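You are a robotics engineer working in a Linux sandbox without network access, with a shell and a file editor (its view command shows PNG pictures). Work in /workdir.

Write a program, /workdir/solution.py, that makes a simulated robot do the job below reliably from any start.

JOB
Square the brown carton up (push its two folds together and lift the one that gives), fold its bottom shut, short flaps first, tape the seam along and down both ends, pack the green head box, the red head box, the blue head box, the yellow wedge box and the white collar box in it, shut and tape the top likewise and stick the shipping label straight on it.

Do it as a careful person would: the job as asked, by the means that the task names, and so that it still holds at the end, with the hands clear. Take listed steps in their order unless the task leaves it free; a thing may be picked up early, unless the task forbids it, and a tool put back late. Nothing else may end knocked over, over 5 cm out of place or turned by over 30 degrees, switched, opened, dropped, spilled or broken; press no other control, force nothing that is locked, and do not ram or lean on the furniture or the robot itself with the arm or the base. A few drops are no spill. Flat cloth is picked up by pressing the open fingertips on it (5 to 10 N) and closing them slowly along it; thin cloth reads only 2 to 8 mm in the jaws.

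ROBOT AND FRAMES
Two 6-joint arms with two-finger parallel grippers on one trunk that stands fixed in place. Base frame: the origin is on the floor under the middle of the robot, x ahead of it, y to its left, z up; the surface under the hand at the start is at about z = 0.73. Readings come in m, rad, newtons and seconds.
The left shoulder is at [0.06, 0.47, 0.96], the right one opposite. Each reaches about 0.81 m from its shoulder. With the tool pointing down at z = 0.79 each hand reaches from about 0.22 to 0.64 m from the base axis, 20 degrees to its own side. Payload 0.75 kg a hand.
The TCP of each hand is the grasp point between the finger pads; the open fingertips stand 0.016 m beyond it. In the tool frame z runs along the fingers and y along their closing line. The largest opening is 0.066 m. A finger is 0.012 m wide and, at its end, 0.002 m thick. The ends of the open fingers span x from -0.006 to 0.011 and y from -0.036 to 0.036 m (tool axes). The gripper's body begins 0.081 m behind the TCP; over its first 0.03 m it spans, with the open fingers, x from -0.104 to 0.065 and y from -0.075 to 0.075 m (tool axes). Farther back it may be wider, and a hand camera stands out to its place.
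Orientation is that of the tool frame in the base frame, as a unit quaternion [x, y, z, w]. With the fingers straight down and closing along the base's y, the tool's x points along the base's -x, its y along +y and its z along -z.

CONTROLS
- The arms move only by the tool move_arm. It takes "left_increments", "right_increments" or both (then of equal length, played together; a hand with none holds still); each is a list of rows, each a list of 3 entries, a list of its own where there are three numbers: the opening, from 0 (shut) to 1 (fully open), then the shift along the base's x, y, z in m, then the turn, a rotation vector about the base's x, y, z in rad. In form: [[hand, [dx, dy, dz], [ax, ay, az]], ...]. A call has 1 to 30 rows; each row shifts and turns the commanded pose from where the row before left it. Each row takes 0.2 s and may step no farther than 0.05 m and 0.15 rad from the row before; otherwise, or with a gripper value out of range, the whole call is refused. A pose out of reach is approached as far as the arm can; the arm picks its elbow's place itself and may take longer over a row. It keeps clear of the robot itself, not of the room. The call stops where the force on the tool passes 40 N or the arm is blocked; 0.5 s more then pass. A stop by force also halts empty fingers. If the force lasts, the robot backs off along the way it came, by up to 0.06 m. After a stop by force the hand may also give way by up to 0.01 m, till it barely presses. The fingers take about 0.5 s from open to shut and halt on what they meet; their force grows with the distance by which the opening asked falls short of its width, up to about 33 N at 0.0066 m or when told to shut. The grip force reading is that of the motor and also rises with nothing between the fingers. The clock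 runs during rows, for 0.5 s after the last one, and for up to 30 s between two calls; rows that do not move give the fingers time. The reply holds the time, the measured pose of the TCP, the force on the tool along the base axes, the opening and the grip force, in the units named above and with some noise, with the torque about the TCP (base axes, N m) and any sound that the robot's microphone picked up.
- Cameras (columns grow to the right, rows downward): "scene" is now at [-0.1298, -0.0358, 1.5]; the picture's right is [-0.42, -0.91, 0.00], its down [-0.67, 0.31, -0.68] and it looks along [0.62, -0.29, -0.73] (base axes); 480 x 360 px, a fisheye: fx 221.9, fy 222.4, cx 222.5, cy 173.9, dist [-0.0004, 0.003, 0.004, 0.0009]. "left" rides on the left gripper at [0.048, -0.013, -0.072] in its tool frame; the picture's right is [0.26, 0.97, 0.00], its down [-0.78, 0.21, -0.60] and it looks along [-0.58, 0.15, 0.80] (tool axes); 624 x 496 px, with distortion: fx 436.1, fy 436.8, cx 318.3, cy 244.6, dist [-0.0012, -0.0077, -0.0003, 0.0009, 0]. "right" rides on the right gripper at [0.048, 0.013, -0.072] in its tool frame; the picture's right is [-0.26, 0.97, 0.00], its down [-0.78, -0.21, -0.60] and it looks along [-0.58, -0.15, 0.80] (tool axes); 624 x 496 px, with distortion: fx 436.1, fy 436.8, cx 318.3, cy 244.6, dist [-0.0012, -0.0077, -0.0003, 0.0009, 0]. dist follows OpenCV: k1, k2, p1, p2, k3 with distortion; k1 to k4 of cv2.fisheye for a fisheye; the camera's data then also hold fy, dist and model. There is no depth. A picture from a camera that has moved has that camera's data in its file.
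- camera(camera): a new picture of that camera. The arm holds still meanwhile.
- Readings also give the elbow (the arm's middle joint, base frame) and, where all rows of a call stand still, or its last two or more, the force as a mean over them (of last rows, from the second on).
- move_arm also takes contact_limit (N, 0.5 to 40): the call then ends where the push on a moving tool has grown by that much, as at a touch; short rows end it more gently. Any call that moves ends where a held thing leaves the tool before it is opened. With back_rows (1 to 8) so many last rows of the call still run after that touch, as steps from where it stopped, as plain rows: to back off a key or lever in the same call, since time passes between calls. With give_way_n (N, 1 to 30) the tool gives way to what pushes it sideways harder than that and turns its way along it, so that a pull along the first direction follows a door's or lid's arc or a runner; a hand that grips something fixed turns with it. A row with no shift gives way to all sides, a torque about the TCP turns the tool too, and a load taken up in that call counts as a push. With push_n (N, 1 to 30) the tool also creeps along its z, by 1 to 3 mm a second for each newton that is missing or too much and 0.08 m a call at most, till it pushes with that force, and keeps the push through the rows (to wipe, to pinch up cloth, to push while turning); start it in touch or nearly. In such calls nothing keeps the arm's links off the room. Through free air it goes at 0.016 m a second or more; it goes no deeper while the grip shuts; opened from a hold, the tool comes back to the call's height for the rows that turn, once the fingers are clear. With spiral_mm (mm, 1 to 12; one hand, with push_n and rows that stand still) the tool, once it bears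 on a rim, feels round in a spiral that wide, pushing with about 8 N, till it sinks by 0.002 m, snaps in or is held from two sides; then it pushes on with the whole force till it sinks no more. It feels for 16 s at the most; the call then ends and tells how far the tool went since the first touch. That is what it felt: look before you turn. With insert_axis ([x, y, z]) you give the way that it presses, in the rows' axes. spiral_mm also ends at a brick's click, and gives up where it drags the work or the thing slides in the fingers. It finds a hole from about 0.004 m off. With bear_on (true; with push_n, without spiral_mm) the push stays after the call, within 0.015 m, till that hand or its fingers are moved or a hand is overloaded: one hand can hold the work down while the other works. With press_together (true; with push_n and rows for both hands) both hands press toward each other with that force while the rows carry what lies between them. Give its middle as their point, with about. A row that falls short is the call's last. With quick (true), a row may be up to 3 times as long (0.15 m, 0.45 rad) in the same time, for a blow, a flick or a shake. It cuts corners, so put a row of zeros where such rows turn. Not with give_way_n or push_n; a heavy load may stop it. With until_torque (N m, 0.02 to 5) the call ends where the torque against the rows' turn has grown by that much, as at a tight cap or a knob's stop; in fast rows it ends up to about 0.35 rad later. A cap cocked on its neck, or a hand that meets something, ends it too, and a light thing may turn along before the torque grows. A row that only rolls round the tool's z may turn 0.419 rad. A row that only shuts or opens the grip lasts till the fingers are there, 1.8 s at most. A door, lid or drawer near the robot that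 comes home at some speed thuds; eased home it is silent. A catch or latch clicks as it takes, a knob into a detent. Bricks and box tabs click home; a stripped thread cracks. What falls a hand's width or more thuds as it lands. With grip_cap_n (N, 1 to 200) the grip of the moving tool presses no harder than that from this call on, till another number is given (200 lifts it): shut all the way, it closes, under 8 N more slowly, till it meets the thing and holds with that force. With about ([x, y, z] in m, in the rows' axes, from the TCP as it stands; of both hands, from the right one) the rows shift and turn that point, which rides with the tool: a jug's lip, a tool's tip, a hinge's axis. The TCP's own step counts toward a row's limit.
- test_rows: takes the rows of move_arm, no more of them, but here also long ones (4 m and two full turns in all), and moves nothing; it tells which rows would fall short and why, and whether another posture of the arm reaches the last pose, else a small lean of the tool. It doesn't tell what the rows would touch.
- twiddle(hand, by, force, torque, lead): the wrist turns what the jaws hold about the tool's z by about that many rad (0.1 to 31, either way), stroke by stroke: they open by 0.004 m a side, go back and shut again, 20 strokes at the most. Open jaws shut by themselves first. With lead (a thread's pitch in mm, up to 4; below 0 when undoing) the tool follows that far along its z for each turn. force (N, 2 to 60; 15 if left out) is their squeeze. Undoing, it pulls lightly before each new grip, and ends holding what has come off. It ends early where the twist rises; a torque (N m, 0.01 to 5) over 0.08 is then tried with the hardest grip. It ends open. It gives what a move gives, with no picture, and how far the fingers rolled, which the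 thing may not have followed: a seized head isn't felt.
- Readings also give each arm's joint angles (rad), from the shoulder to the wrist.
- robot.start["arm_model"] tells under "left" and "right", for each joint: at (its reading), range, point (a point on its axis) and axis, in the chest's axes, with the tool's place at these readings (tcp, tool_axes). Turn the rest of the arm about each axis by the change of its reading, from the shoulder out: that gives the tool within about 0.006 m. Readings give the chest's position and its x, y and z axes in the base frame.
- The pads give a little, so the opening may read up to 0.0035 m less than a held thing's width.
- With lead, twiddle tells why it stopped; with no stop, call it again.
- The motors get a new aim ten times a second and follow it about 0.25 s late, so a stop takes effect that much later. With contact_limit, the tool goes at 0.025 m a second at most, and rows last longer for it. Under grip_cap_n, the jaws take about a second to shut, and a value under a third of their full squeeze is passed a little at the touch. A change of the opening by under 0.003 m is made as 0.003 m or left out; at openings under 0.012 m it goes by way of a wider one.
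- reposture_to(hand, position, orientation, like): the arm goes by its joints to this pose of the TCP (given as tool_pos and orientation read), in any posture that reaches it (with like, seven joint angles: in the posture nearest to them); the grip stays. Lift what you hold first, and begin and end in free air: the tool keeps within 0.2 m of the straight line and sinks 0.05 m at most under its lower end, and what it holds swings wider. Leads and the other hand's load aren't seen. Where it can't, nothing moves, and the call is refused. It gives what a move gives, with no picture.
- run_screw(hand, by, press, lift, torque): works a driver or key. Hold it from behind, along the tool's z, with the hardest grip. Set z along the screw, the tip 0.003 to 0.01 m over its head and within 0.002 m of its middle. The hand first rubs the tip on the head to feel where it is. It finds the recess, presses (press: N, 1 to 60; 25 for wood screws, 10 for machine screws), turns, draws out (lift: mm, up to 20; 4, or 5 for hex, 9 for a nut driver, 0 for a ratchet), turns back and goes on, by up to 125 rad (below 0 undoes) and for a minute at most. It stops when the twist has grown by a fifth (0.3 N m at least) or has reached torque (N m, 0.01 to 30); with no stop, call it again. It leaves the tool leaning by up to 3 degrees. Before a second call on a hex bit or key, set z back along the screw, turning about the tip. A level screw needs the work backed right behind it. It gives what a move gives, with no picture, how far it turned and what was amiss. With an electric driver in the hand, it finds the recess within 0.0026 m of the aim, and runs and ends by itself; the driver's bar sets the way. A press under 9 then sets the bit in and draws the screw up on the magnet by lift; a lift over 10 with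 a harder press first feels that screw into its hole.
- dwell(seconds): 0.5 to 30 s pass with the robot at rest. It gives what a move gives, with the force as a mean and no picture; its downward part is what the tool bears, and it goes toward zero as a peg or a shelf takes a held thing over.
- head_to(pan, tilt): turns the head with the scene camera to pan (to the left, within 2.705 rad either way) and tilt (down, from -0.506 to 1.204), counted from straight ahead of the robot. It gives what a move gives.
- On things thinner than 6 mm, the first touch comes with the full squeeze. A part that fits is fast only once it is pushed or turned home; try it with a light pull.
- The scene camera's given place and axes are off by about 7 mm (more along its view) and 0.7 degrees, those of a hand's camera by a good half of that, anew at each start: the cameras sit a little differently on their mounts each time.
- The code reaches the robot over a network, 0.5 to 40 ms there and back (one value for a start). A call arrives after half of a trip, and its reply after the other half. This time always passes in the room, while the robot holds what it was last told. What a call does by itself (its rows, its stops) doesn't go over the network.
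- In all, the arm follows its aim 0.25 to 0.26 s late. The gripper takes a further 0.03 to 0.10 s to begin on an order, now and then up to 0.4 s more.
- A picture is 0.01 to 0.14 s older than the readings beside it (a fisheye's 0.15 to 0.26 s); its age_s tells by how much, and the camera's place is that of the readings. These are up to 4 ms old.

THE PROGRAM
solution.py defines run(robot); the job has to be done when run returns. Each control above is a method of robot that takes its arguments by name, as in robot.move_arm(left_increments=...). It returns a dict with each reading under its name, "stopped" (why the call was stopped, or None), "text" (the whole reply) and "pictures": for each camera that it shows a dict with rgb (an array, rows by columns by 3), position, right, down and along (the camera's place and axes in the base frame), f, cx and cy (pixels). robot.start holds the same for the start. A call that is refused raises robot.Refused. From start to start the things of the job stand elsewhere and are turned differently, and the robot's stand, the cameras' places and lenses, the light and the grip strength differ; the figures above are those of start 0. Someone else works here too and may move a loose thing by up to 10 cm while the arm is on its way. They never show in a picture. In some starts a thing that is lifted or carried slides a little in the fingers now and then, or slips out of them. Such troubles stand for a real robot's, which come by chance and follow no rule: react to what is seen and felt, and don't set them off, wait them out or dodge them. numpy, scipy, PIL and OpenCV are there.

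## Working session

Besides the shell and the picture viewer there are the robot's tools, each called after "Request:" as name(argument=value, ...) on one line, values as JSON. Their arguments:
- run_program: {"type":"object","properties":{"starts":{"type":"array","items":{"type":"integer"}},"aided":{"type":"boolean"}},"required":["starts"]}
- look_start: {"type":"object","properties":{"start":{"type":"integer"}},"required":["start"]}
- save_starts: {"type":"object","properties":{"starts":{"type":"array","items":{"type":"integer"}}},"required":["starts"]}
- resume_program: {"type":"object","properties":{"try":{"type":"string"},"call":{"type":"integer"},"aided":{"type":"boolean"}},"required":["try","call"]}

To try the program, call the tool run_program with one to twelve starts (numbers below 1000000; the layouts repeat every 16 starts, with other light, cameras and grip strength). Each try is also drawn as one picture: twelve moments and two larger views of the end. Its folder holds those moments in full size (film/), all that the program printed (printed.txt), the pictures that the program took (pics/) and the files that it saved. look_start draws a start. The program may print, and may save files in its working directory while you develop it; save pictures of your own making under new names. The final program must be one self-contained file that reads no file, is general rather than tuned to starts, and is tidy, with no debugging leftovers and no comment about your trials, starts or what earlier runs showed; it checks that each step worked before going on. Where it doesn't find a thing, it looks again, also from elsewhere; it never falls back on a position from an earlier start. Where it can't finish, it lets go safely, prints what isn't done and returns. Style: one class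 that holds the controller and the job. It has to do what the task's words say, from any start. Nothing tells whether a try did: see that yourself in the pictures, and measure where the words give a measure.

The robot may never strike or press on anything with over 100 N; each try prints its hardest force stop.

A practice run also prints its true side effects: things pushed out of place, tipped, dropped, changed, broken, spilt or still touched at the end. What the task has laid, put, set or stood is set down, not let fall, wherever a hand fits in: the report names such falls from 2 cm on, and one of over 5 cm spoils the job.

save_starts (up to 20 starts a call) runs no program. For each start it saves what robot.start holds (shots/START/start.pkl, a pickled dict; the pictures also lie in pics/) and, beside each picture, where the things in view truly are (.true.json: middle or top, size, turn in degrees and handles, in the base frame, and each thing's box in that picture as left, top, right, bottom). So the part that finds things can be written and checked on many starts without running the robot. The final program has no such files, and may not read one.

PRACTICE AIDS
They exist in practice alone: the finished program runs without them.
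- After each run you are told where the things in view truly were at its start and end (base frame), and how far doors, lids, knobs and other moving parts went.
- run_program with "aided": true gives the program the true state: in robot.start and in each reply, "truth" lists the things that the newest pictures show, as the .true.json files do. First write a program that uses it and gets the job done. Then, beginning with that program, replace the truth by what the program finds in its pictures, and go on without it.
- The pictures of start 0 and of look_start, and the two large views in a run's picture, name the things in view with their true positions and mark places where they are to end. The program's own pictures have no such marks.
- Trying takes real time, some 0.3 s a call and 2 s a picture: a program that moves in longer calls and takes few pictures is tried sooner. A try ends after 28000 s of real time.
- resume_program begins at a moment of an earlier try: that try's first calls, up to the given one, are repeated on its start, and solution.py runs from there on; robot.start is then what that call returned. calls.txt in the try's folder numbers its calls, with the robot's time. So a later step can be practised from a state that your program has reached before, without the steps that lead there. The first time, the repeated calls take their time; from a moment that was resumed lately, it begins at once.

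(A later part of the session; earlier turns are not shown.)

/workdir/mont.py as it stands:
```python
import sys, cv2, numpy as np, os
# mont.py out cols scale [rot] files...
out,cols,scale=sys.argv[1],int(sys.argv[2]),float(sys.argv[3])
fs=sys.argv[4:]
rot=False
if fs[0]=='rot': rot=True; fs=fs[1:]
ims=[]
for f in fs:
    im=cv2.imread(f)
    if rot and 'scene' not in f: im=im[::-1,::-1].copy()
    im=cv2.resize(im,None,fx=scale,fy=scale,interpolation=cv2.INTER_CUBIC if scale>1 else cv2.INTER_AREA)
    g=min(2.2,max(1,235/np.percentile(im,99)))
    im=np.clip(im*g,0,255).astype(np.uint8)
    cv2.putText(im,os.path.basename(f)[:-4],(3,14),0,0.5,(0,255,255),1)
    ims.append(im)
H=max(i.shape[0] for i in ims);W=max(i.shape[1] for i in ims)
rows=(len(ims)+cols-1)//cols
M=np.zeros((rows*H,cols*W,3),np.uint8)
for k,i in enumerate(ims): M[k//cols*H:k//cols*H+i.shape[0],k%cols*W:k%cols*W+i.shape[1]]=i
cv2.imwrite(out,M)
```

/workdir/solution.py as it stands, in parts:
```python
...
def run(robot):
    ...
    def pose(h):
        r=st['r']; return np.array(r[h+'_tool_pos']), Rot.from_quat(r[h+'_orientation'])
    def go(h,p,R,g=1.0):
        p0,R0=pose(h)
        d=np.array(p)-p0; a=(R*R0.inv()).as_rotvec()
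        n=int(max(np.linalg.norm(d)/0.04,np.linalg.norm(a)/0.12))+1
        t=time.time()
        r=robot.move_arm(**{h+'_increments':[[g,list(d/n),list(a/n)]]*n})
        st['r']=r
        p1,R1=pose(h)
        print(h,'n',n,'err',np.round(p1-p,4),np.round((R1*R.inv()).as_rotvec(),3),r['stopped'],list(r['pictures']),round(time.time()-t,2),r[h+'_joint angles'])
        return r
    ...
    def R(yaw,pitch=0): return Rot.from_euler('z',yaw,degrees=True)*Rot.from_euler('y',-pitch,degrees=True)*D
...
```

View /workdir/tmp/a.png

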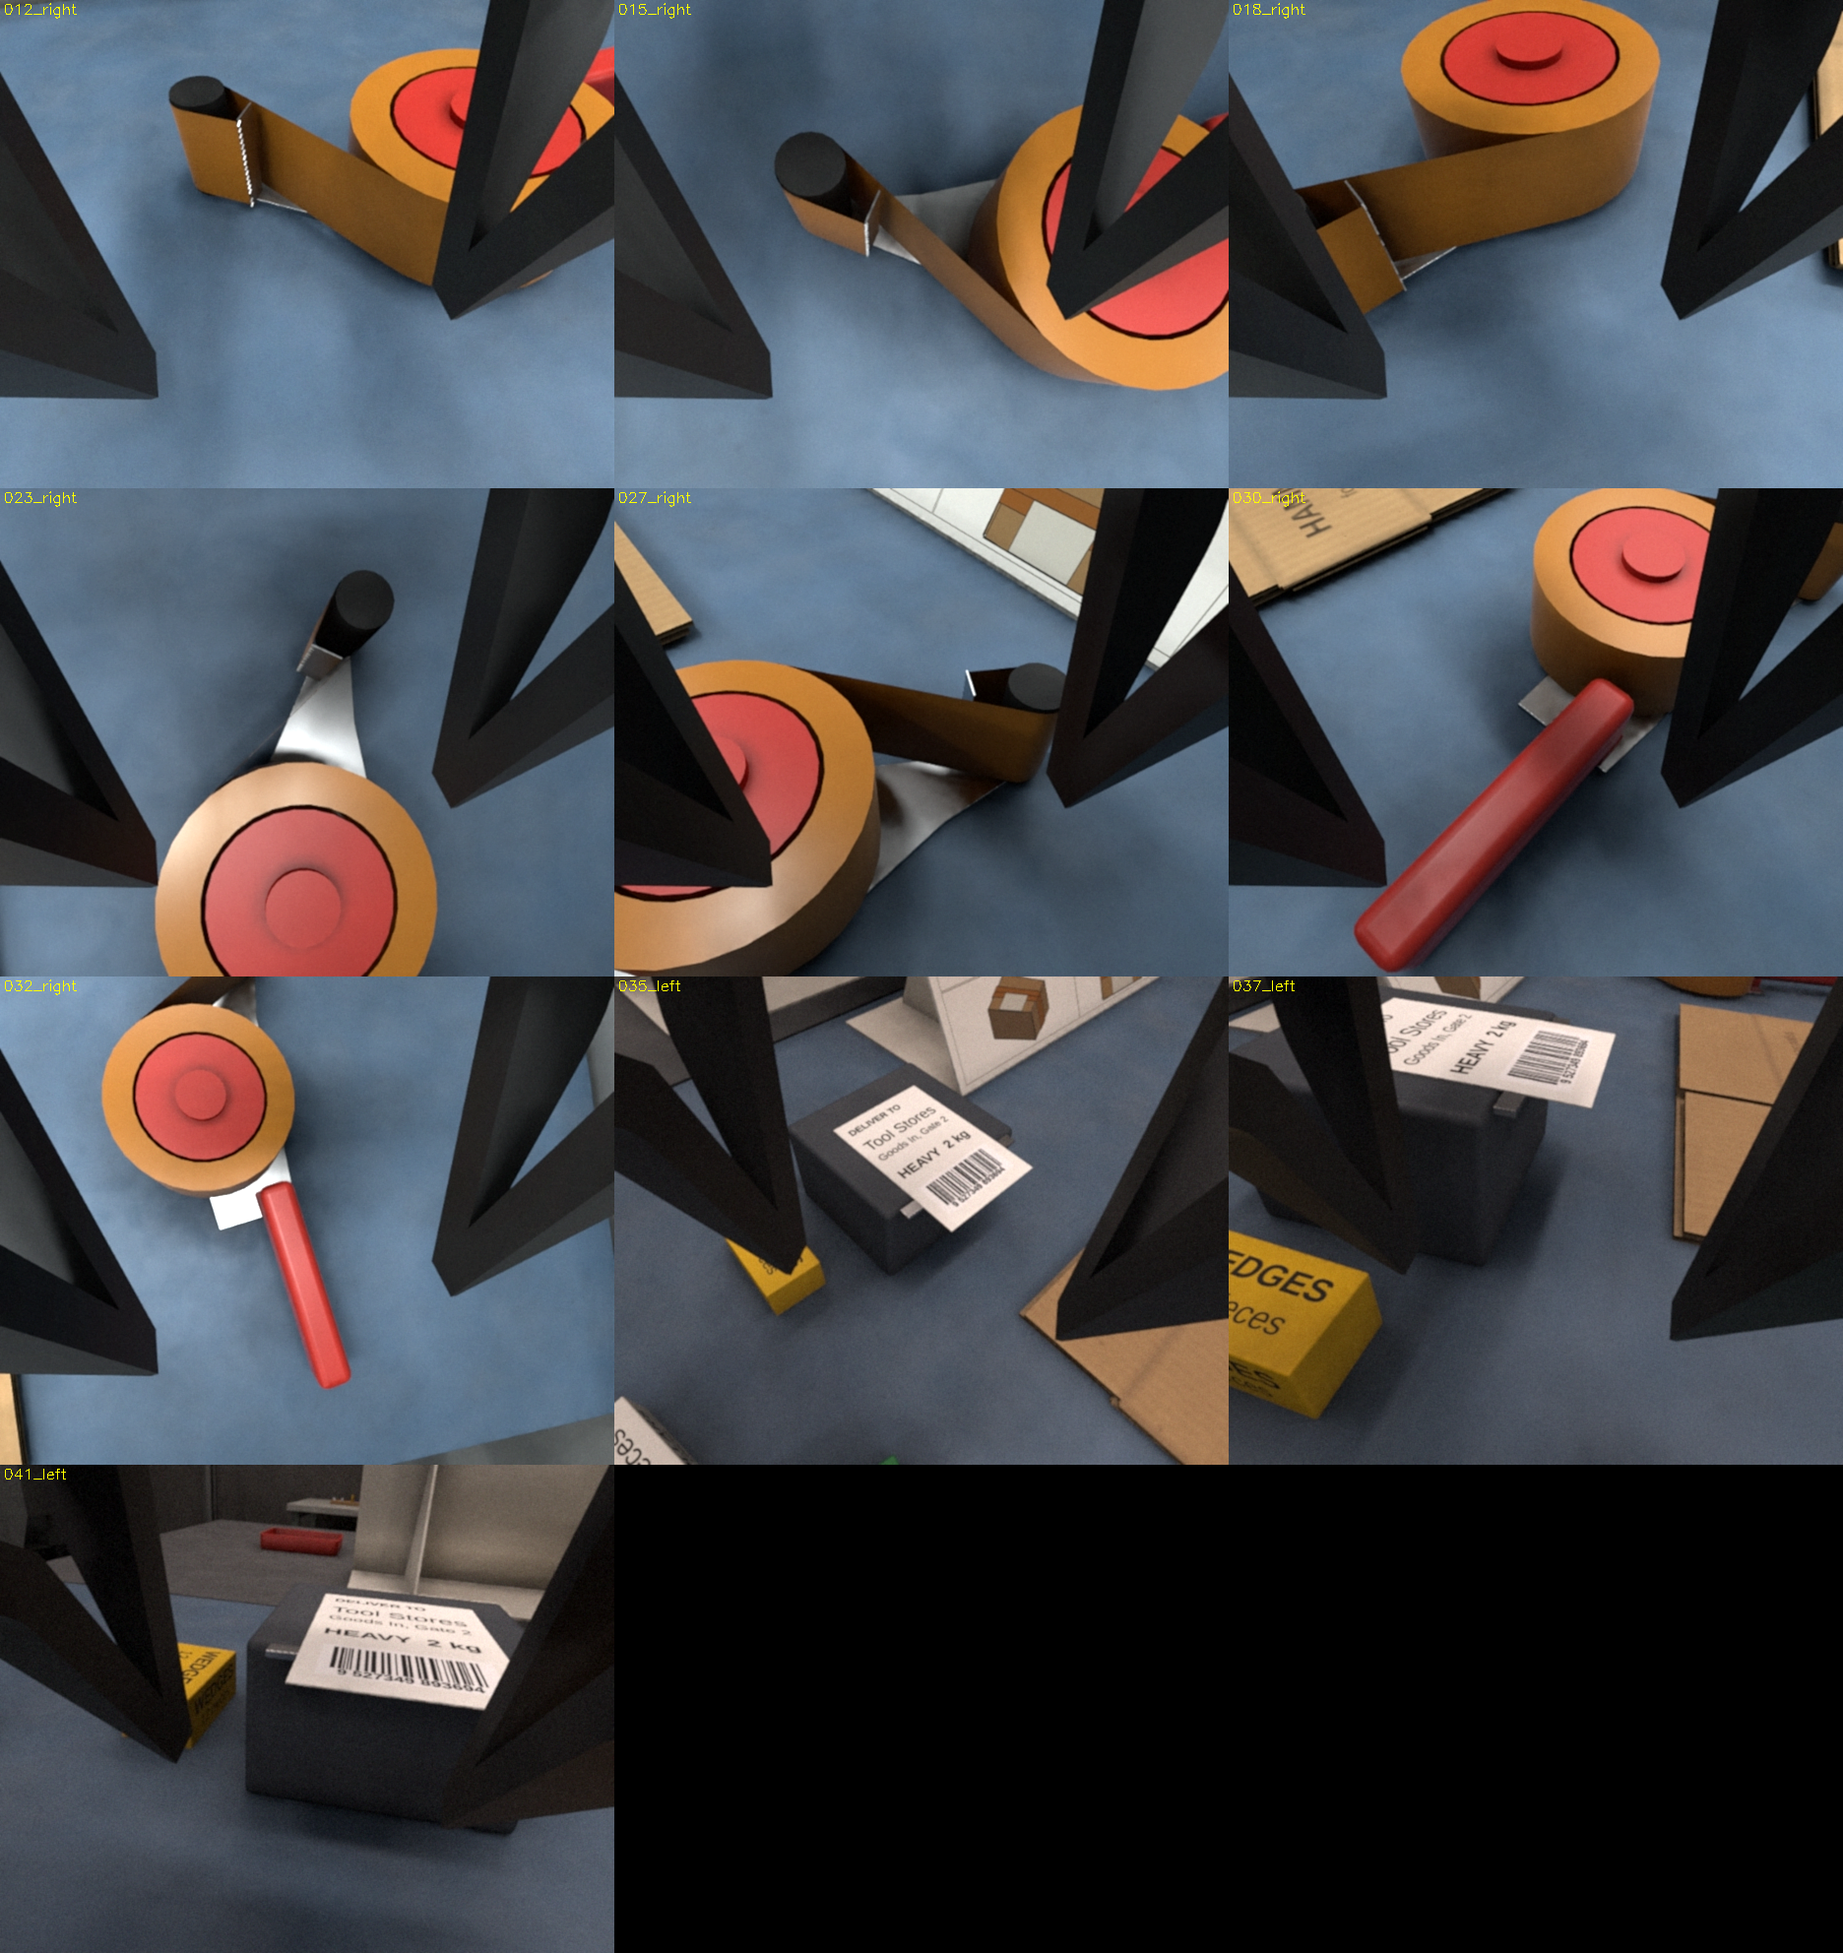

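View /workdir/tmp/b.png

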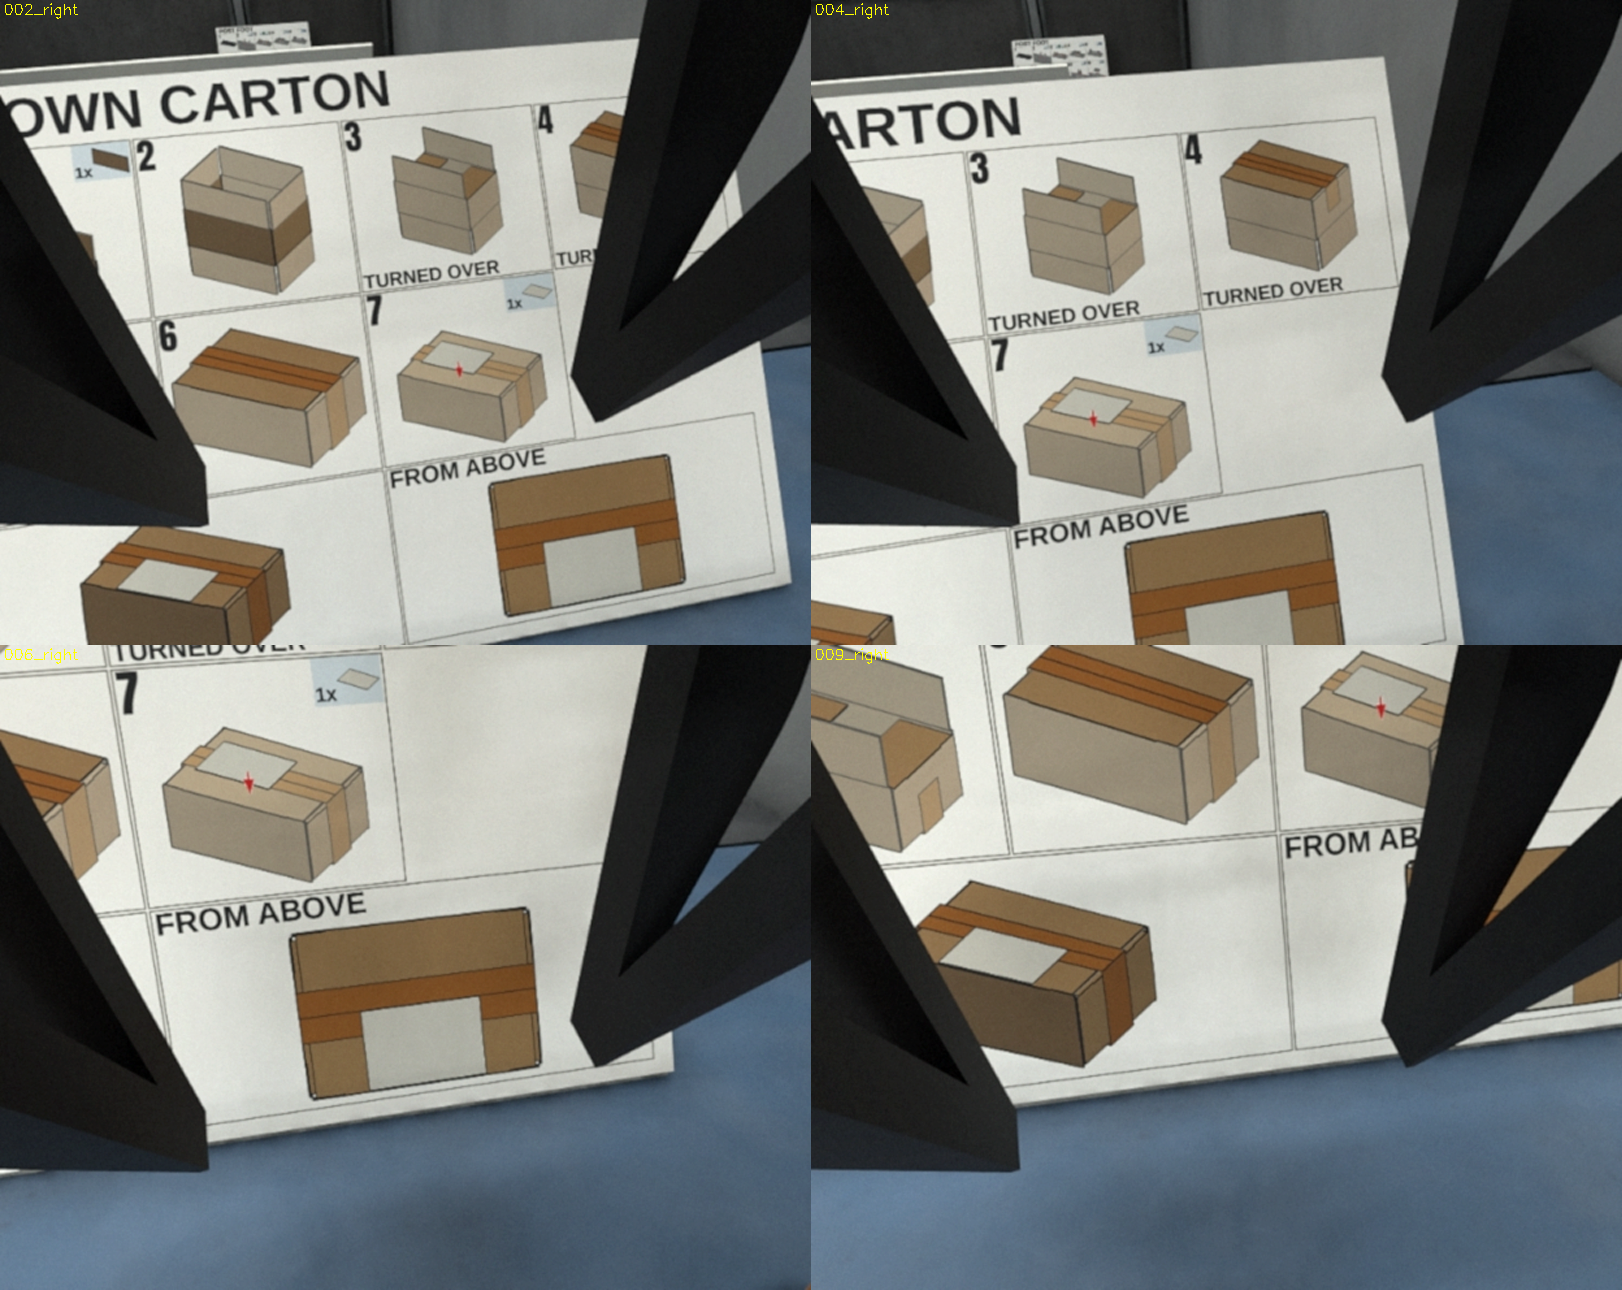

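```bash
mkdir -p /workdir/dev; cd /workdir/dev; cat > base.py <<'E'
import numpy as np, cv2
from scipy.spatial.transform import Rotation as Rot

HANDS=('left','right')
UP=np.array([0.,0.,1.])
def unit(v):
    v=np.asarray(v,float); return v/np.linalg.norm(v)
def rot(axis,deg): return Rot.from_rotvec(unit(axis)*np.radians(deg)).as_matrix()
def rx(d): return rot([1,0,0],d)
def ry(d): return rot([0,1,0],d)
def rz(d): return rot([0,0,1],d)
def rotvec(R): return Rot.from_matrix(R).as_rotvec()
def expm(v): return Rot.from_rotvec(v).as_matrix()
def pose(p=(0,0,0),R=None):
    T=np.eye(4); T[:3,3]=p
    if R is not None: T[:3,:3]=R
    return T
def inv(T): return pose(-T[:3,:3].T@T[:3,3],T[:3,:3].T)
def apply(T,p): return np.asarray(p,float)@T[:3,:3].T+T[:3,3]
def blend(A,B,s): return pose(A[:3,3]+s*(B[:3,3]-A[:3,3]),expm(s*rotvec(B[:3,:3]@A[:3,:3].T))@A[:3,:3])
def aim(heading,tilt=0,roll=0):
    """tool orientation: straight down, leaned by tilt so that the fingers point toward heading, rolled about its z"""
    return rz(heading)@ry(180-tilt)@rz(roll)
SH={'left':np.array([.06,.47,.96]),'right':np.array([.06,-.47,.96])}
SG={'left':-1,'right':1}
L1,L2,L3,A0=.3059,.3,.1997,.1957
LIM=np.array([[-3.054,3.054],[-1.815,1.2217],[.035,3.106],[-3.054,3.054],[-1.8326,2.199],[-3.054,3.054]])
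def fk(h,q,full=False):
    s=SG[h]; d=np.degrees(q)
    R1=rz(s*d[0]); e=SH[h]+R1@ry(d[1]+np.degrees(A0))@[0,0,L1]
    R3=R1@ry(d[1]+d[2]); w=e+R3@[0,0,L2]
    R5=R3@rz(s*d[3])@ry(d[4]); R=R5@rz(s*d[5])
    T=pose(w+R[:,2]*L3,R)
    if full: return T,np.array([SH[h],SH[h],e,e,w,w]),np.array([s*UP,R1[:,1],R1[:,1],s*R3[:,2],R5[:,1],s*R[:,2]])
    return T
def ik(h,T,near=None,flip=None):
    s=SG[h]; w=T[:3,3]-T[:3,2]*L3-SH[h]
    psi=np.arctan2(w[1],w[0]); r=np.hypot(w[0],w[1]); D=np.hypot(r,w[2])
    if D>L1+L2-1e-4: return None
    a=np.arctan2(r,w[2]); t2=a-np.arccos((L1*L1+D*D-L2*L2)/(2*L1*D)); t3=a+np.arccos((L2*L2+D*D-L1*L1)/(2*L2*D))
    M=(rz(np.degrees(psi))@ry(np.degrees(t3))).T@T[:3,:3]
    out=[]
    for f in ((1,-1) if flip is None else (flip,)):
        q5=f*np.arccos(np.clip(M[2,2],-1,1)); q4=np.arctan2(f*M[1,2],f*M[0,2]); q6=np.arctan2(f*M[2,1],-f*M[2,0])
        q=np.array([s*psi,t2-A0,t3-t2+A0,s*q4,q5,s*q6])
        if near is not None:
            for i in (3,5): q[i]+=2*np.pi*np.round((near[i]-q[i])/(2*np.pi))
        out.append(q)
    if near is None: return min(out,key=lambda q:abs(q[3]))
    return min(out,key=lambda q:np.abs(q-near).sum())
def margin(q):
    return -1 if q is None else float(np.min(np.minimum(q-LIM[:,0],LIM[:,1]-q)))

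def cam_pose(pic): return pose(pic['position'],np.column_stack([pic['right'],pic['down'],pic['along']]))
def project(pic,P,T=None):
    T=cam_pose(pic) if T is None else T
    c=apply(inv(T),np.atleast_2d(P)); d=pic['dist']
    if pic['model']=='fisheye':
        r=np.hypot(c[:,0],c[:,1])+1e-12; t=np.arctan2(r,c[:,2]); k=t*(1+d[0]*t**2+d[1]*t**4+d[2]*t**6+d[3]*t**8)/r
        x,y=c[:,0]*k,c[:,1]*k
    else:
        z=np.maximum(c[:,2],1e-3); u,v=c[:,0]/z,c[:,1]/z; r2=np.minimum(u*u+v*v,2.); k=1+d[0]*r2+d[1]*r2**2+d[4]*r2**3
        x=u*k+2*d[2]*u*v+d[3]*(r2+2*u*u); y=v*k+d[2]*(r2+2*v*v)+2*d[3]*u*v
    return np.column_stack([pic['cx']+pic['f']*x,pic['cy']+pic['fy']*y])
def rays(pic,px,T=None):
    T=cam_pose(pic) if T is None else T
    K=np.array([[pic['f'],0,pic['cx']],[0,pic['fy'],pic['cy']],[0,0,1]]); px=np.asarray(px,float).reshape(-1,1,2)
    D=np.asarray(pic['dist'],float)
    n=(cv2.fisheye.undistortPoints(px,K,D) if pic['model']=='fisheye' else cv2.undistortPoints(px,K,D)).reshape(-1,2)
    v=np.column_stack([n,np.ones(len(n))]); v/=np.linalg.norm(v,axis=1)[:,None]
    return v@T[:3,:3].T
def on_level(pic,px,z,T=None):
    T=cam_pose(pic) if T is None else T
    v=rays(pic,px,T); return T[:3,3]+v*((z-T[2,3])/v[:,2])[:,None]

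class Base:
    def __init__(s,robot):
        s.robot=robot; s.now=robot.start
        s.cmd={h:s.tool(h) for h in HANDS}; s.grip={h:1. for h in HANDS}
    def tool(s,h): return pose(s.now[h+'_tool_pos'],Rot.from_quat(s.now[h+'_orientation']).as_matrix())
    def joints(s,h): return np.delete(np.array(s.now[h+'_joint angles']),2)
    def force(s,h): return np.array(s.now[h+'_wrist_force'])
    def look(s,c): return s.robot.camera(camera=c)['pictures'][c]
    def move(s,left=None,right=None,speed=.2,turn=.6,grips=None,wait=0,**kw):
        """paths: a pose or a list of poses per hand (same count)"""
        paths={h:([p] if isinstance(p,np.ndarray) else list(p)) for h,p in (('left',left),('right',right)) if p is not None}
        s.grip.update(grips or {})
        for h in grips or {}:
            if h not in paths: paths[h]=[s.cmd[h]]*max([len(p) for p in paths.values()]+[1])
        paths={h:[s.cmd[h]]+p for h,p in paths.items()}
        n=len(next(iter(paths.values())))
        cost=[max(max(np.linalg.norm(p[i+1][:3,3]-p[i][:3,3])/(speed*.2),np.linalg.norm(rotvec(p[i+1][:3,:3]@p[i][:3,:3].T))/(turn*.2),1e-6) for p in paths.values()) for i in range(n-1)]
        cum=np.r_[0,np.cumsum(cost)]; m=int(np.ceil(cum[-1]))
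        us=np.interp(np.linspace(0,cum[-1],m+1)[1:],cum,np.arange(n))
        steps={h:[blend(p[min(int(u),n-2)],p[min(int(u),n-2)+1],u-min(int(u),n-2)) for u in us]+[p[-1]]*wait for h,p in paths.items()}
        for k in range(0,m+wait,30):
            rows={}
            for h,st in steps.items():
                prev=s.cmd[h]; r=[]
                for T in st[k:k+30]:
                    r.append([s.grip[h],(T[:3,3]-prev[:3,3]).tolist(),rotvec(T[:3,:3]@prev[:3,:3].T).tolist()]); prev=T
                rows[h+'_increments']=r; s.cmd[h]=prev
            s.now=s.robot.move_arm(**rows,**kw)
            if s.now['stopped']:
                for h in steps: s.cmd[h]=s.tool(h)
                return s.now['stopped']
E
cat > harness.py <<'E'
import pickle, os, time, glob, json, numpy as np
np.set_printoptions(precision=4,suppress=True,linewidth=160)
class Rec:
    """wraps the robot: logs every call with the job's state, for study and for resuming"""
    def __init__(s,robot,n0=0):
        s.r=robot; s.start=robot.start; s.Refused=robot.Refused; s.n=n0; s.job=None; s.truth=robot.start.get('truth'); s.f=open('log.pkl','wb'); s.t0=time.time()
    def __getattr__(s,name):
        fn=getattr(s.r,name)
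        def call(**kw):
            r=fn(**kw); s.n+=1
            if 'truth' in r: s.truth=r['truth']
            pickle.dump((s.n,name,kw,r),s.f); s.f.flush()
            if r.get('stopped'): print(f'   [{s.n}] stopped:',r['stopped'])
            for l in r['text'].split('\n'):
                if ('sound' in l or 'short' in l or 'heard' in l or 'note' in l) and name!='test_rows': print(f'   [{s.n}]',l[:200])
            return r
        return call
    def mark(s,job,name=''):
        d={k:v for k,v in job.__dict__.items() if k not in('robot',)}
        pickle.dump(d,open(f'state_{s.n}.pkl','wb')); print(f'== mark {name} call {s.n} t={job.now.get("time_s")} real={time.time()-s.t0:.0f}')
    def T(s): return {t['name']:t for t in s.truth or []}
    def carton(s):
        T=s.T(); o=[]
        if 'brown carton' in T:
            t=T['brown carton']; o.append(f"fw{t['centre']} yaw{t['yaw']} tilt{t['tilt']}")
        elif 'brown carton inside' in T: t=T['brown carton inside']; o.append(f"in{t['top']} yaw{t['yaw']}")
        for n,t in sorted(T.items()):
            if n.startswith('brown carton') and 'now' in t: o.append(''.join(w[0] for w in n.split()[2:]).replace('f','F',0)+f":{t['now']:.0f}")
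        return ' '.join(o)
def restore(job,run,n):
    p=glob.glob(f'/workdir/runs/{run}*/state_{n}.pkl')[0]
    job.__dict__.update(pickle.load(open(p,'rb'))); job.robot.n=n
def load(run):
    p=glob.glob(f'/workdir/runs/{run}*/log.pkl')[0]; f=open(p,'rb'); o=[]
    while True:
        try: o.append(pickle.load(f))
        except EOFError: return o
E
python3 - <<'E'
import pickle,sys
from base import *
np.set_printoptions(precision=4,suppress=True)
s=pickle.load(open('/workdir/shots/0/start.pkl','rb'))
for h in HANDS:
    q=np.delete(np.array(s[h+'_joint angles']),2); T=fk(h,q); print(T[:3,3],s[h+'_tool_pos'],Rot.from_matrix(T[:3,:3]).as_quat(),ik(h,T),q)
print(fk('right',np.array([0.428, -0.209, 2.196, -0.387, 0.632, 0.679])), '[0.4184, -0.3556, 0.9796]')
print(fk('left',np.array([0.62, 0.998,  0.707, 0.098, 1.288, -0.447])), Rot.from_quat([0.497, 0.863, -0.054, 0.069]).as_matrix())
# table and plate outline from the scene picture
import json
p=json.load(open('/workdir/runs/003_start0/pics/026_scene.json')); 
im=cv2.imread('/workdir/runs/003_start0/pics/026_scene.png'); im=cv2.resize(np.clip(im*1.8,0,255).astype(np.uint8),None,fx=3,fy=3,interpolation=cv2.INTER_CUBIC)
for x in np.arange(0,1.01,.1):
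    u=project(p,[[x,y,.73] for y in np.linspace(-.9,.6,40)])*3+1; cv2.polylines(im,[u.astype(np.int32)],False,(0,255,255),1); cv2.putText(im,f'{x:.1f}',tuple(u[-1].astype(int)),0,.5,(0,255,255))
for y in np.arange(-.9,.61,.1):
    u=project(p,[[x,y,.73] for x in np.linspace(0,1,40)])*3+1; cv2.polylines(im,[u.astype(np.int32)],False,(0,255,0),1); cv2.putText(im,f'{y:.1f}',tuple(u[0].astype(int)),0,.5,(0,255,0))
cv2.imwrite('/workdir/tmp/a.png',im[50:800,50:1200])
E
```

```text
[0.3372 0.1067 0.9844] [0.3373, 0.1064, 0.985] [ 0.0021  0.9999  0.0095 -0.006 ] [ 0.92   0.368  1.318 -0.002  1.478  0.916] [ 0.92   0.368  1.318 -0.002  1.478  0.916]
[ 0.3065 -0.1764  1.0623] [0.3066, -0.1762, 1.0627] [-0.0021  0.9999 -0.0076 -0.0084] [0.871 0.096 1.445 0.003 1.623 0.867] [0.871 0.096 1.445 0.003 1.623 0.867]
[[-0.8266 -0.0052  0.5627  0.4183]
 [ 0.0017  0.9999  0.0116 -0.3555]
 [-0.5627  0.0106 -0.8266  0.9795]
 [ 0.      0.      0.      1.    ]] [0.4184, -0.3556, 0.9796]
[[-0.4947  0.8666  0.0664  0.5467]
 [ 0.8515  0.4985 -0.1628  0.0995]
 [-0.1742 -0.024  -0.9844  0.8359]
 [ 0.      0.      0.      1.    ]] [[-0.4962  0.8657  0.0655]
 [ 0.8508  0.4999 -0.1619]
 [-0.1729 -0.0246 -0.9846]]
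```

View /workdir/tmp/a.png

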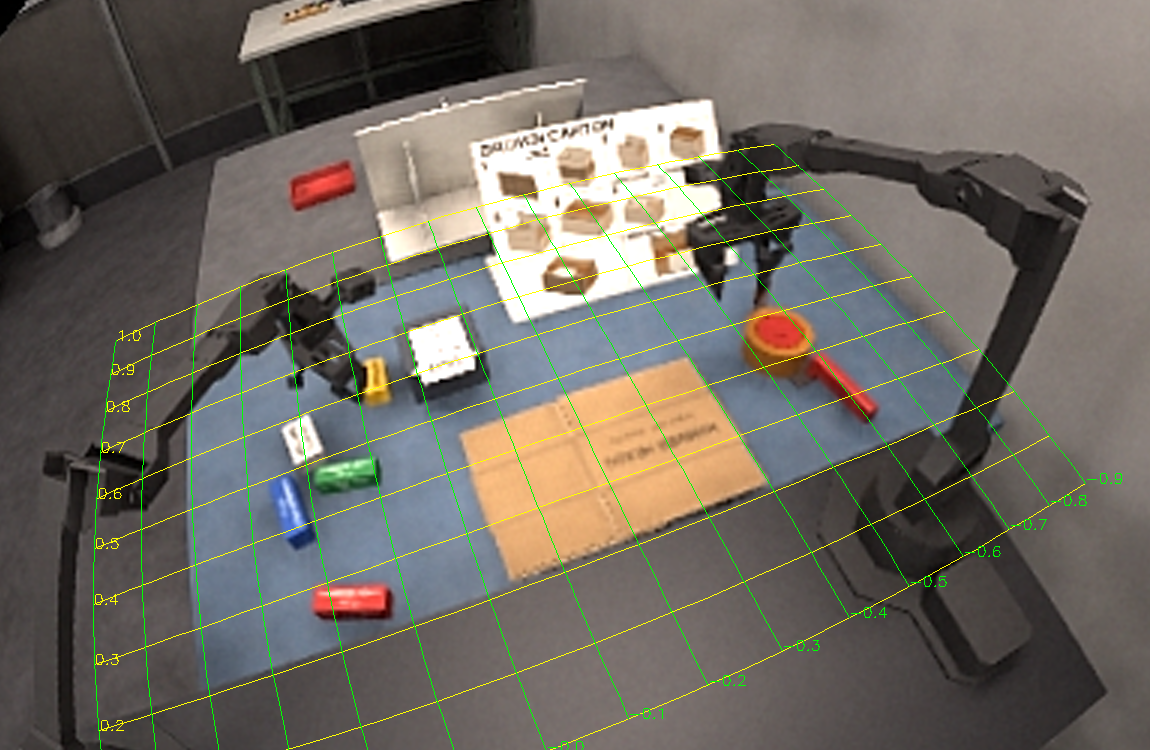

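```bash
cd /workdir; cat > solution.py <<'E'
import sys; sys.dont_write_bytecode=True; sys.path.insert(0,'/workdir/dev')
def run(robot):
    import shutil; shutil.copy('/workdir/dev/x.py','x.py')
    import x
    try: x.run(robot)
    finally: print('.'*1500)
E
cp solution.py dev/stub.py
cat > dev/x.py <<'E'
from base import *
from harness import *
def run(robot):
    R=Rec(robot); J=Base(R)
    def rep(tag=''):
        print(R.n,tag,*[f"{h[0]} {J.tool(h)[:3,3]} e{((J.tool(h)-J.cmd[h])[:3,3]*1000).round()} F{J.force(h)}" for h in HANDS],'|',R.carton())
    RL=aim(-90,30,180); RR=aim(90,40,180)
    RL=aim(-90,30,0); RR=aim(90,40,0)
    print(ik('left',pose([.355,0,.745],RL)),ik('right',pose([.355,-.43,.745],RR)))
    J.move(left=pose([.355,.02,.86],RL),right=pose([.355,-.44,.86],RR)); rep()
    J.look('left'); J.look('right')
    J.move(left=pose([.355,0.0,.77],RL),right=pose([.355,-.435,.77],RR),speed=.1); rep()
    J.look('left'); J.look('right')
    for k in range(8):
        z=.76-.005*k
        J.move(left=pose([.355,0.0,z],RL),right=pose([.355,-.435,z],RR),speed=.05,wait=2); rep()
    J.look('left'); J.look('right')
    J.move(left=pose([.355,0.0,.738],RL),right=pose([.355,-.435,.738],RR),speed=.05,wait=2); rep()
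    R.mark(J)
    for k in range(1,5):
        J.move(left=pose([.355,-.005*k,.738],RL),right=pose([.355,-.435+.006*k,.738],RR),speed=.05,wait=2); rep()
    J.look('left'); J.look('right')
    for k in range(1,6):
        J.move(right=pose([.355,-.411+.004*k,.738+.004*k],RR),speed=.05,wait=2); rep()
    J.look('left'); J.look('right'); J.look('scene'); rep()
    R.mark(J)
E
cat > v.sh <<'E'
#!/bin/bash
# v.sh cols scale [first [count]] : montage of the newest run's pictures
R=$(ls -d /workdir/runs/${RUN}* | tail -1); F=($(ls $R/pics/*.png | grep -v '/000_' | grep -E "${ONLY:-.}"))
python3 /workdir/mont.py /workdir/tmp/a.png $1 $2 rot ${F[@]:${3:-0}:${4:-99}}
E
cat > p.sh <<'E'
#!/bin/bash
R=$(ls -d /workdir/runs/${RUN}* | tail -1); echo $R $(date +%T); grep -v '^\.\.\.\.\.' $R/printed.txt | cut -c1-${W:-260}
E
chmod +x v.sh p.sh
```

```text
(no output)
```

Request:
run_program(starts=[0], aided=true)

```text
start 0: the program ran to its end; ended at 27 s after 31 calls; force stops 7, the hardest at 58 N; side effects: order carton back is still touched; order carton left is still touched; order carton left top is still touched; order carton back bottom is still touched; picture: runs/005_start0/film.png
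truly, at the start (base frame, m): brown carton middle [0.355, -0.14, 0.732], turned -90.0 degrees; green head box middle [0.464, 0.138, 0.745], turned -101.0 degrees; brown carton inside top [0.313, -0.14, 0.808], turned -90.0 degrees; red head box middle [0.269, 0.167, 0.746], turned -108.0 degrees; blue head box middle [0.437, 0.229, 0.747], turned -171.0 degrees; yellow wedge box middle [0.625, 0.069, 0.745], turned 177.0 degrees; white collar box middle [0.55, 0.196, 0.744], turned 10.0 degrees; shipping label middle [0.585, -0.045, 0.805], turned -90.0 degrees; brown carton left wall middle [0.355, -0.105, 0.738], turned to 2.0 degrees (shut 90.0, open 0.0); brown carton left bottom flap middle [0.273, -0.105, 0.738], turned to 0.0 degrees (shut 90.0, open 0.0); brown carton front bottom flap middle [0.269, -0.14, 0.732], turned to 0.0 degrees (shut 90.0, open 0.0); brown carton left top flap middle [0.437, -0.105, 0.738], turned to 0.0 degrees (shut 90.0, open 0.0); brown carton back bottom flap middle [0.269, -0.29, 0.741], turned to 0.0 degrees (shut 90.0, open 0.0); brown carton back wall middle [0.355, -0.29, 0.741], turned to 178.0 degrees (shut 90.0, open 0.0); brown carton front top flap middle [0.441, -0.14, 0.732], turned to 0.0 degrees (shut 90.0, open 0.0); brown carton back top flap middle [0.441, -0.29, 0.741], turned to 0.0 degrees (shut 90.0, open 0.0)
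truly, at the end (base frame, m): brown carton middle [0.353, -0.128, 0.732], turned -86.0 degrees; green head box middle [0.464, 0.138, 0.745], turned -101.0 degrees; brown carton inside top [0.311, -0.131, 0.809], turned -86.0 degrees; red head box middle [0.269, 0.167, 0.746], turned -108.0 degrees; blue head box middle [0.437, 0.229, 0.747], turned -171.0 degrees; yellow wedge box middle [0.625, 0.069, 0.745], turned 177.0 degrees; white collar box middle [0.55, 0.196, 0.744], turned 10.0 degrees; shipping label middle [0.585, -0.045, 0.805], turned -90.0 degrees; brown carton left wall middle [0.351, -0.093, 0.738], turned to 2.0 degrees (shut 90.0, open 0.0); brown carton right wall middle [0.366, -0.313, 0.734], turned to 2.0 degrees (shut 90.0, open 0.0); brown carton left top flap middle [0.433, -0.087, 0.738], turned to 0.0 degrees (shut 90.0, open 0.0); brown carton right bottom flap middle [0.283, -0.318, 0.734], turned to -0.0 degrees (shut 90.0, open 0.0); brown carton back wall middle [0.363, -0.277, 0.741], turned to 178.0 degrees (shut 90.0, open 0.0); brown carton right top flap middle [0.448, -0.307, 0.734], turned to -0.0 degrees (shut 90.0, open 0.0); brown carton front top flap middle [0.439, -0.122, 0.732], turned to 0.0 degrees (shut 90.0, open 0.0); brown carton left bottom flap middle [0.268, -0.099, 0.738], turned to 0.0 degrees (shut 90.0, open 0.0)
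truly, parts that move: brown carton left wall turns from 90 (shut) to 0 (open) degrees: 2 at the start, 2 to 2 on the way, 2 at the end; brown carton left bottom flap turns from 90 (shut) to 0 (open) degrees: 0 at the start, 0 to 0 on the way, 0 at the end; brown carton front bottom flap turns from 90 (shut) to 0 (open) degrees: 0 at the start, 0 to 0 on the way, 0 at the end; brown carton left top flap turns from 90 (shut) to 0 (open) degrees: 0 at the start, 0 to 0 on the way, 0 at the end; brown carton back bottom flap turns from 90 (shut) to 0 (open) degrees: 0 at the start, 0 to 0 on the way, 0 at the end; brown carton back wall turns from 90 (shut) to 0 (open) degrees: 178 at the start, 178 to 178 on the way, 178 at the end; brown carton front top flap turns from 90 (shut) to 0 (open) degrees: 0 at the start, 0 to 0 on the way, 0 at the end; brown carton back top flap turns from 90 (shut) to 0 (open) degrees: 0 at the start, 0 to 0 on the way, 0 at the end
 e[  5. -19.   5.] F[ -3.2 -15.   18.9] | fw[0.355, -0.14, 0.732] yaw-90.0 tilt0 bw:178 ftf:0 lbf:0 ltf:0 lw:2 rbf:-0 rw:2
26  l [ 0.3665 -0.0101  0.7485] e[1. 0. 1.] F[1.4 0.3 0.4] r [ 0.3595 -0.4045  0.7513] e[ 5. -6.  1.] F[-0.1 -0.9  0.5] | fw[0.353, -0.129, 0.732] yaw-86.0 tilt0 bbf:0 bw:178 ftf:0 lbf:0 ltf:0 lw:2 rbf:-0 rw:2
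27  l [ 0.3675 -0.0093  0.7484] e[2. 1. 0.] F[ 1.2  0.5 -0.5] r [ 0.3585 -0.4033  0.7512] e[ 4. -8. -3.] F[ 2.3 -4.2 -2.9] | fw[0.353, -0.129, 0.732] yaw-86.0 tilt0 bbf:0 bw:178 ftf:0 lbf:0 ltf:0 lw:2 rbf:-0 rw:2
28  l [ 0.3685 -0.0085  0.748 ] e[3. 2. 0.] F[0.9 0.8 1.4] r [ 0.3585 -0.3993  0.7553] e[ 4. -8. -3.] F[ 2.8 -4.9 -2.3] | fw[0.353, -0.128, 0.732] yaw-86.0 tilt0 bbf:0 bw:178 ftf:0 lbf:0 ltf:0 lw:2 rbf:-0 rw:2
31  l [ 0.3685 -0.0085  0.748 ] e[3. 2. 0.] F[0.9 0.8 1.4] r [ 0.3585 -0.3993  0.7553] e[ 4. -8. -3.] F[ 2.8 -4.9 -2.3] | fw[0.353, -0.128, 0.732] yaw-86.0 tilt0 bw:178 ftf:0 lbf:0 ltf:0 lw:2 rbf:-0 rtf:-0 rw:2
== mark  call 31 t=27.0 real=50
............................................................................................................................................................................................................................................................................................................................................................................................................................................................................................................................................................................................................................................................................................................................................................................................................................................................................................................................................................................................................................................................................................................................................................................................................................................................................................................................................................................................................................................................................................................................................................
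```

```bash
cd /workdir; ./p.sh; ./v.sh 4 0.7
```

```text
/workdir/runs/005_start0 09:25:09
[ 0.8979  0.8021  1.5343  0.7227  0.4906 -1.2652] [-0.291   0.5641  2.2474  0.9691  0.8435 -2.7128]
1  l [0.3499 0.0231 0.861 ] e[-5.  3.  1.] F[-2.5  2.2  0.9] r [ 0.3498 -0.4372  0.864 ] e[-5.  3.  4.] F[-2.8  1.2 -0.1] | fw[0.355, -0.14, 0.732] yaw-90.0 tilt0 bbf:0 btf:0 bw:178 fbf:0 lbf:0 ltf:0 lw:2
4  l [0.3518 0.0071 0.7706] e[-3.  7.  1.] F[-3.3  3.   2. ] r [ 0.3531 -0.437   0.7756] e[-2. -2.  6.] F[ 0.5 -0.7  2. ] | fw[0.355, -0.14, 0.732] yaw-90.0 tilt0 bbf:0 btf:0 bw:178 fbf:0 lbf:0 ltf:0 lw:2
7  l [0.352  0.0064 0.7609] e[-3.  6.  1.] F[-1.9  3.6  1.5] r [ 0.3515 -0.4361  0.7654] e[-4. -1.  5.] F[-1.3  0.6  1.8] | fw[0.355, -0.14, 0.732] yaw-90.0 tilt0 bw:178 lbf:0 ltf:0 lw:2 rbf:-0 rtf:-0 rw:2
8  l [0.3527 0.0055 0.7564] e[-2.  6.  1.] F[-1.1  2.3  2. ] r [ 0.3507 -0.4353  0.7603] e[-4. -0.  5.] F[-1.6  0.8  1.5] | fw[0.355, -0.14, 0.732] yaw-90.0 tilt0 bw:178 lbf:0 ltf:0 lw:2 rbf:-0 rtf:-0 rw:2
9  l [0.3521 0.0057 0.7506] e[-3.  6.  1.] F[-2.2  3.1  1.4] r [ 0.3496 -0.435   0.7546] e[-5.  0.  5.] F[-2.   0.7  2.3] | fw[0.355, -0.14, 0.732] yaw-90.0 tilt0 bw:178 lbf:0 ltf:0 lw:2 rbf:-0 rtf:-0 rw:2
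10  l [0.3534 0.0042 0.7489] e[-2.  4.  4.] F[-4.3  6.1  5. ] r [ 0.3495 -0.4345  0.7505] e[-6.  1.  5.] F[-1.7 -0.8  1.3] | fw[0.355, -0.14, 0.732] yaw-90.0 tilt0 bw:178 lbf:0 ltf:0 lw:2 rbf:-0 rtf:-0 rw:2
11  l [0.3542 0.0035 0.7488] e[-1.  4.  9.] F[-6.9  8.7 11.2] r [ 0.3495 -0.4351  0.7492] e[-6. -0.  9.] F[-4.5 -2.6 16.4] | fw[0.355, -0.14, 0.732] yaw-90.0 tilt0 bw:178 lbf:0 ltf:0 lw:2 rbf:-0 rtf:-0 rw:2
12  l [0.3556 0.0023 0.7485] e[ 1.  2. 14.] F[-8.  12.4 17.1] r [ 0.3498 -0.4356  0.7489] e[-5. -1. 14.] F[-7.6 -6.3 30.5] | fw[0.355, -0.14, 0.732] yaw-90.0 tilt0 bw:178 lbf:0 ltf:0 lw:2 rbf:-0 rtf:-0 rw:2
   [13] stopped: stopped in row 3 (right hand): the force on the tool passed its limit at 44 N (the readings are from after the stop); the commanded pose is now the measured one
13  l [0.357  0.0006 0.7484] e[0. 0. 0.] F[ 0.3 -0.7  3.2] r [ 0.3495 -0.4357  0.7491] e[0. 0. 0.] F[0.  0.  4.5] | fw[0.355, -0.14, 0.732] yaw-90.0 tilt0 bw:178 lbf:0 ltf:0 lw:2 rbf:-0 rtf:-0 rw:2
   [14] stopped: stopped in row 4 (right hand): the force on the tool passed its limit at 57 N (the readings are from after the stop); the commanded pose is now the measured one
14  l [ 0.3607 -0.001   0.7479] e[0. 0. 0.] F[ 0.8 -1.3  1.4] r [ 0.3494 -0.436   0.7494] e[0. 0. 0.] F[-0.4 -0.3  4.6] | fw[0.355, -0.14, 0.732] yaw-90.0 tilt0 bw:178 lbf:0 ltf:0 lw:2 rbf:-0 rtf:-0 rw:2
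17  l [ 0.3607 -0.0008  0.7476] e[ 6. -1. 10.] F[0.3 1.8 6.4] r [ 0.3497 -0.4357  0.7493] e[-5. -1. 11.] F[-11.3  -9.3  35.5] | fw[0.355, -0.14, 0.732] yaw-90.0 tilt0 bbf:0 bw:178 lbf:0 ltf:0 lw:2 rbf:-0 rw:2
== mark  call 17 t=16.1 real=29
   [18] stopped: stopped in row 2 (right hand): the force on the tool passed its limit at 45 N (the readings are from after the stop); the commanded pose is now the measured one
18  l [ 0.3606 -0.0021  0.7484] e[0. 0. 0.] F[ 1.3 -1.3 -1.2] r [ 0.3491 -0.4356  0.7498] e[0. 0. 0.] F[-0.1  0.7  1.6] | fw[0.355, -0.14, 0.732] yaw-90.0 tilt0 bw:178 ftf:0 lbf:0 ltf:0 lw:2 rbf:-0 rw:2
   [19] stopped: stopped in row 4 (right hand): the force on the tool passed its limit at 52 N (the readings are from after the stop); the commanded pose is now the measured one
19  l [ 0.3624 -0.0035  0.7479] e[0. 0. 0.] F[ 1.4 -0.7  3.4] r [ 0.3491 -0.4358  0.7499] e[0. 0. 0.] F[ 0.  -0.2  2.4] | fw[0.355, -0.14, 0.732] yaw-90.0 tilt0 bw:178 ftf:0 lbf:0 ltf:0 lw:2 rbf:-0 rw:2
   [20] stopped: stopped in row 4 (right hand): the force on the tool passed its limit at 53 N (the readings are from after the stop); the commanded pose is now the measured one
20  l [ 0.3636 -0.0071  0.7481] e[0. 0. 0.] F[ 2.3 -1.1  3. ] r [ 0.3491 -0.4359  0.7499] e[0. 0. 0.] F[-0.1  0.5  0.8] | fw[0.355, -0.14, 0.732] yaw-90.0 tilt0 bw:178 ftf:0 lbf:0 ltf:0 lw:2 rbf:-0 rw:2
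   [21] stopped: stopped in row 4 (right hand): the force on the tool passed its limit at 58 N (the readings are from after the stop); the commanded pose is now the measured one
21  l [ 0.3651 -0.0101  0.748 ] e[0. 0. 0.] F[ 0.7 -2.2  3.4] r [ 0.3493 -0.4356  0.7501] e[0. 0. 0.] F[-0.3  1.1  0.8] | fw[0.355, -0.14, 0.732] yaw-90.0 tilt0 bw:178 ftf:0 lbf:0 ltf:0 lw:2 rbf:-0 rw:2
   [24] stopped: stopped in row 6 (right hand): the force on the tool passed its limit at 42 N (the readings are from after the stop); the commanded pose is now the measured one
24  l [ 0.365  -0.0099  0.7481] e[-0.  0.  0.] F[0.3 1.5 4.2] r [ 0.3562 -0.4285  0.7513] e[0. 0. 0.] F[ 0.7 -0.8  0.2] | fw[0.355, -0.14, 0.732] yaw-90.0 tilt0 bw:178 ftf:0 lbf:0 ltf:0 lw:2 rbf:-0 rw:2
25  l [ 0.366  -0.0109  0.7487] e[ 1. -1.  1.] F[ 0.7 -1.5 -0.5] r [ 0.3603 -0.4218  0.7514] e[  5. -19.   5.] F[ -3.2 -15.   18.9] | fw[0.355, -0.14, 0.732] yaw-90.0 tilt0 bw:178 ftf:0 lbf:0 ltf:0 lw:2 rbf:-0 rw:2
26  l [ 0.3665 -0.0101  0.7485] e[1. 0. 1.] F[1.4 0.3 0.4] r [ 0.3595 -0.4045  0.7513] e[ 5. -6.  1.] F[-0.1 -0.9  0.5] | fw[0.353, -0.129, 0.732] yaw-86.0 tilt0 bbf:0 bw:178 ftf:0 lbf:0 ltf:0 lw:2 rbf:-0 rw:2
27  l [ 0.3675 -0.0093  0.7484] e[2. 1. 0.] F[ 1.2  0.5 -0.5] r [ 0.3585 -0.4033  0.7512] e[ 4. -8. -3.] F[ 2.3 -4.2 -2.9] | fw[0.353, -0.129, 0.732] yaw-86.0 tilt0 bbf:0 bw:178 ftf:0 lbf:0 ltf:0 lw:2 rbf:-0 rw:2
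28  l [ 0.3685 -0.0085  0.748 ] e[3. 2. 0.] F[0.9 0.8 1.4] r [ 0.3585 -0.3993  0.7553] e[ 4. -8. -3.] F[ 2.8 -4.9 -2.3] | fw[0.353, -0.128, 0.732] yaw-86.0 tilt0 bbf:0 bw:178 ftf:0 lbf:0 ltf:0 lw:2 rbf:-0 rw:2
31  l [ 0.3685 -0.0085  0.748 ] e[3. 2. 0.] F[0.9 0.8 1.4] r [ 0.3585 -0.3993  0.7553] e[ 4. -8. -3.] F[ 2.8 -4.9 -2.3] | fw[0.353, -0.128, 0.732] yaw-86.0 tilt0 bw:178 ftf:0 lbf:0 ltf:0 lw:2 rbf:-0 rtf:-0 rw:2
== mark  call 31 t=27.0 real=50
```

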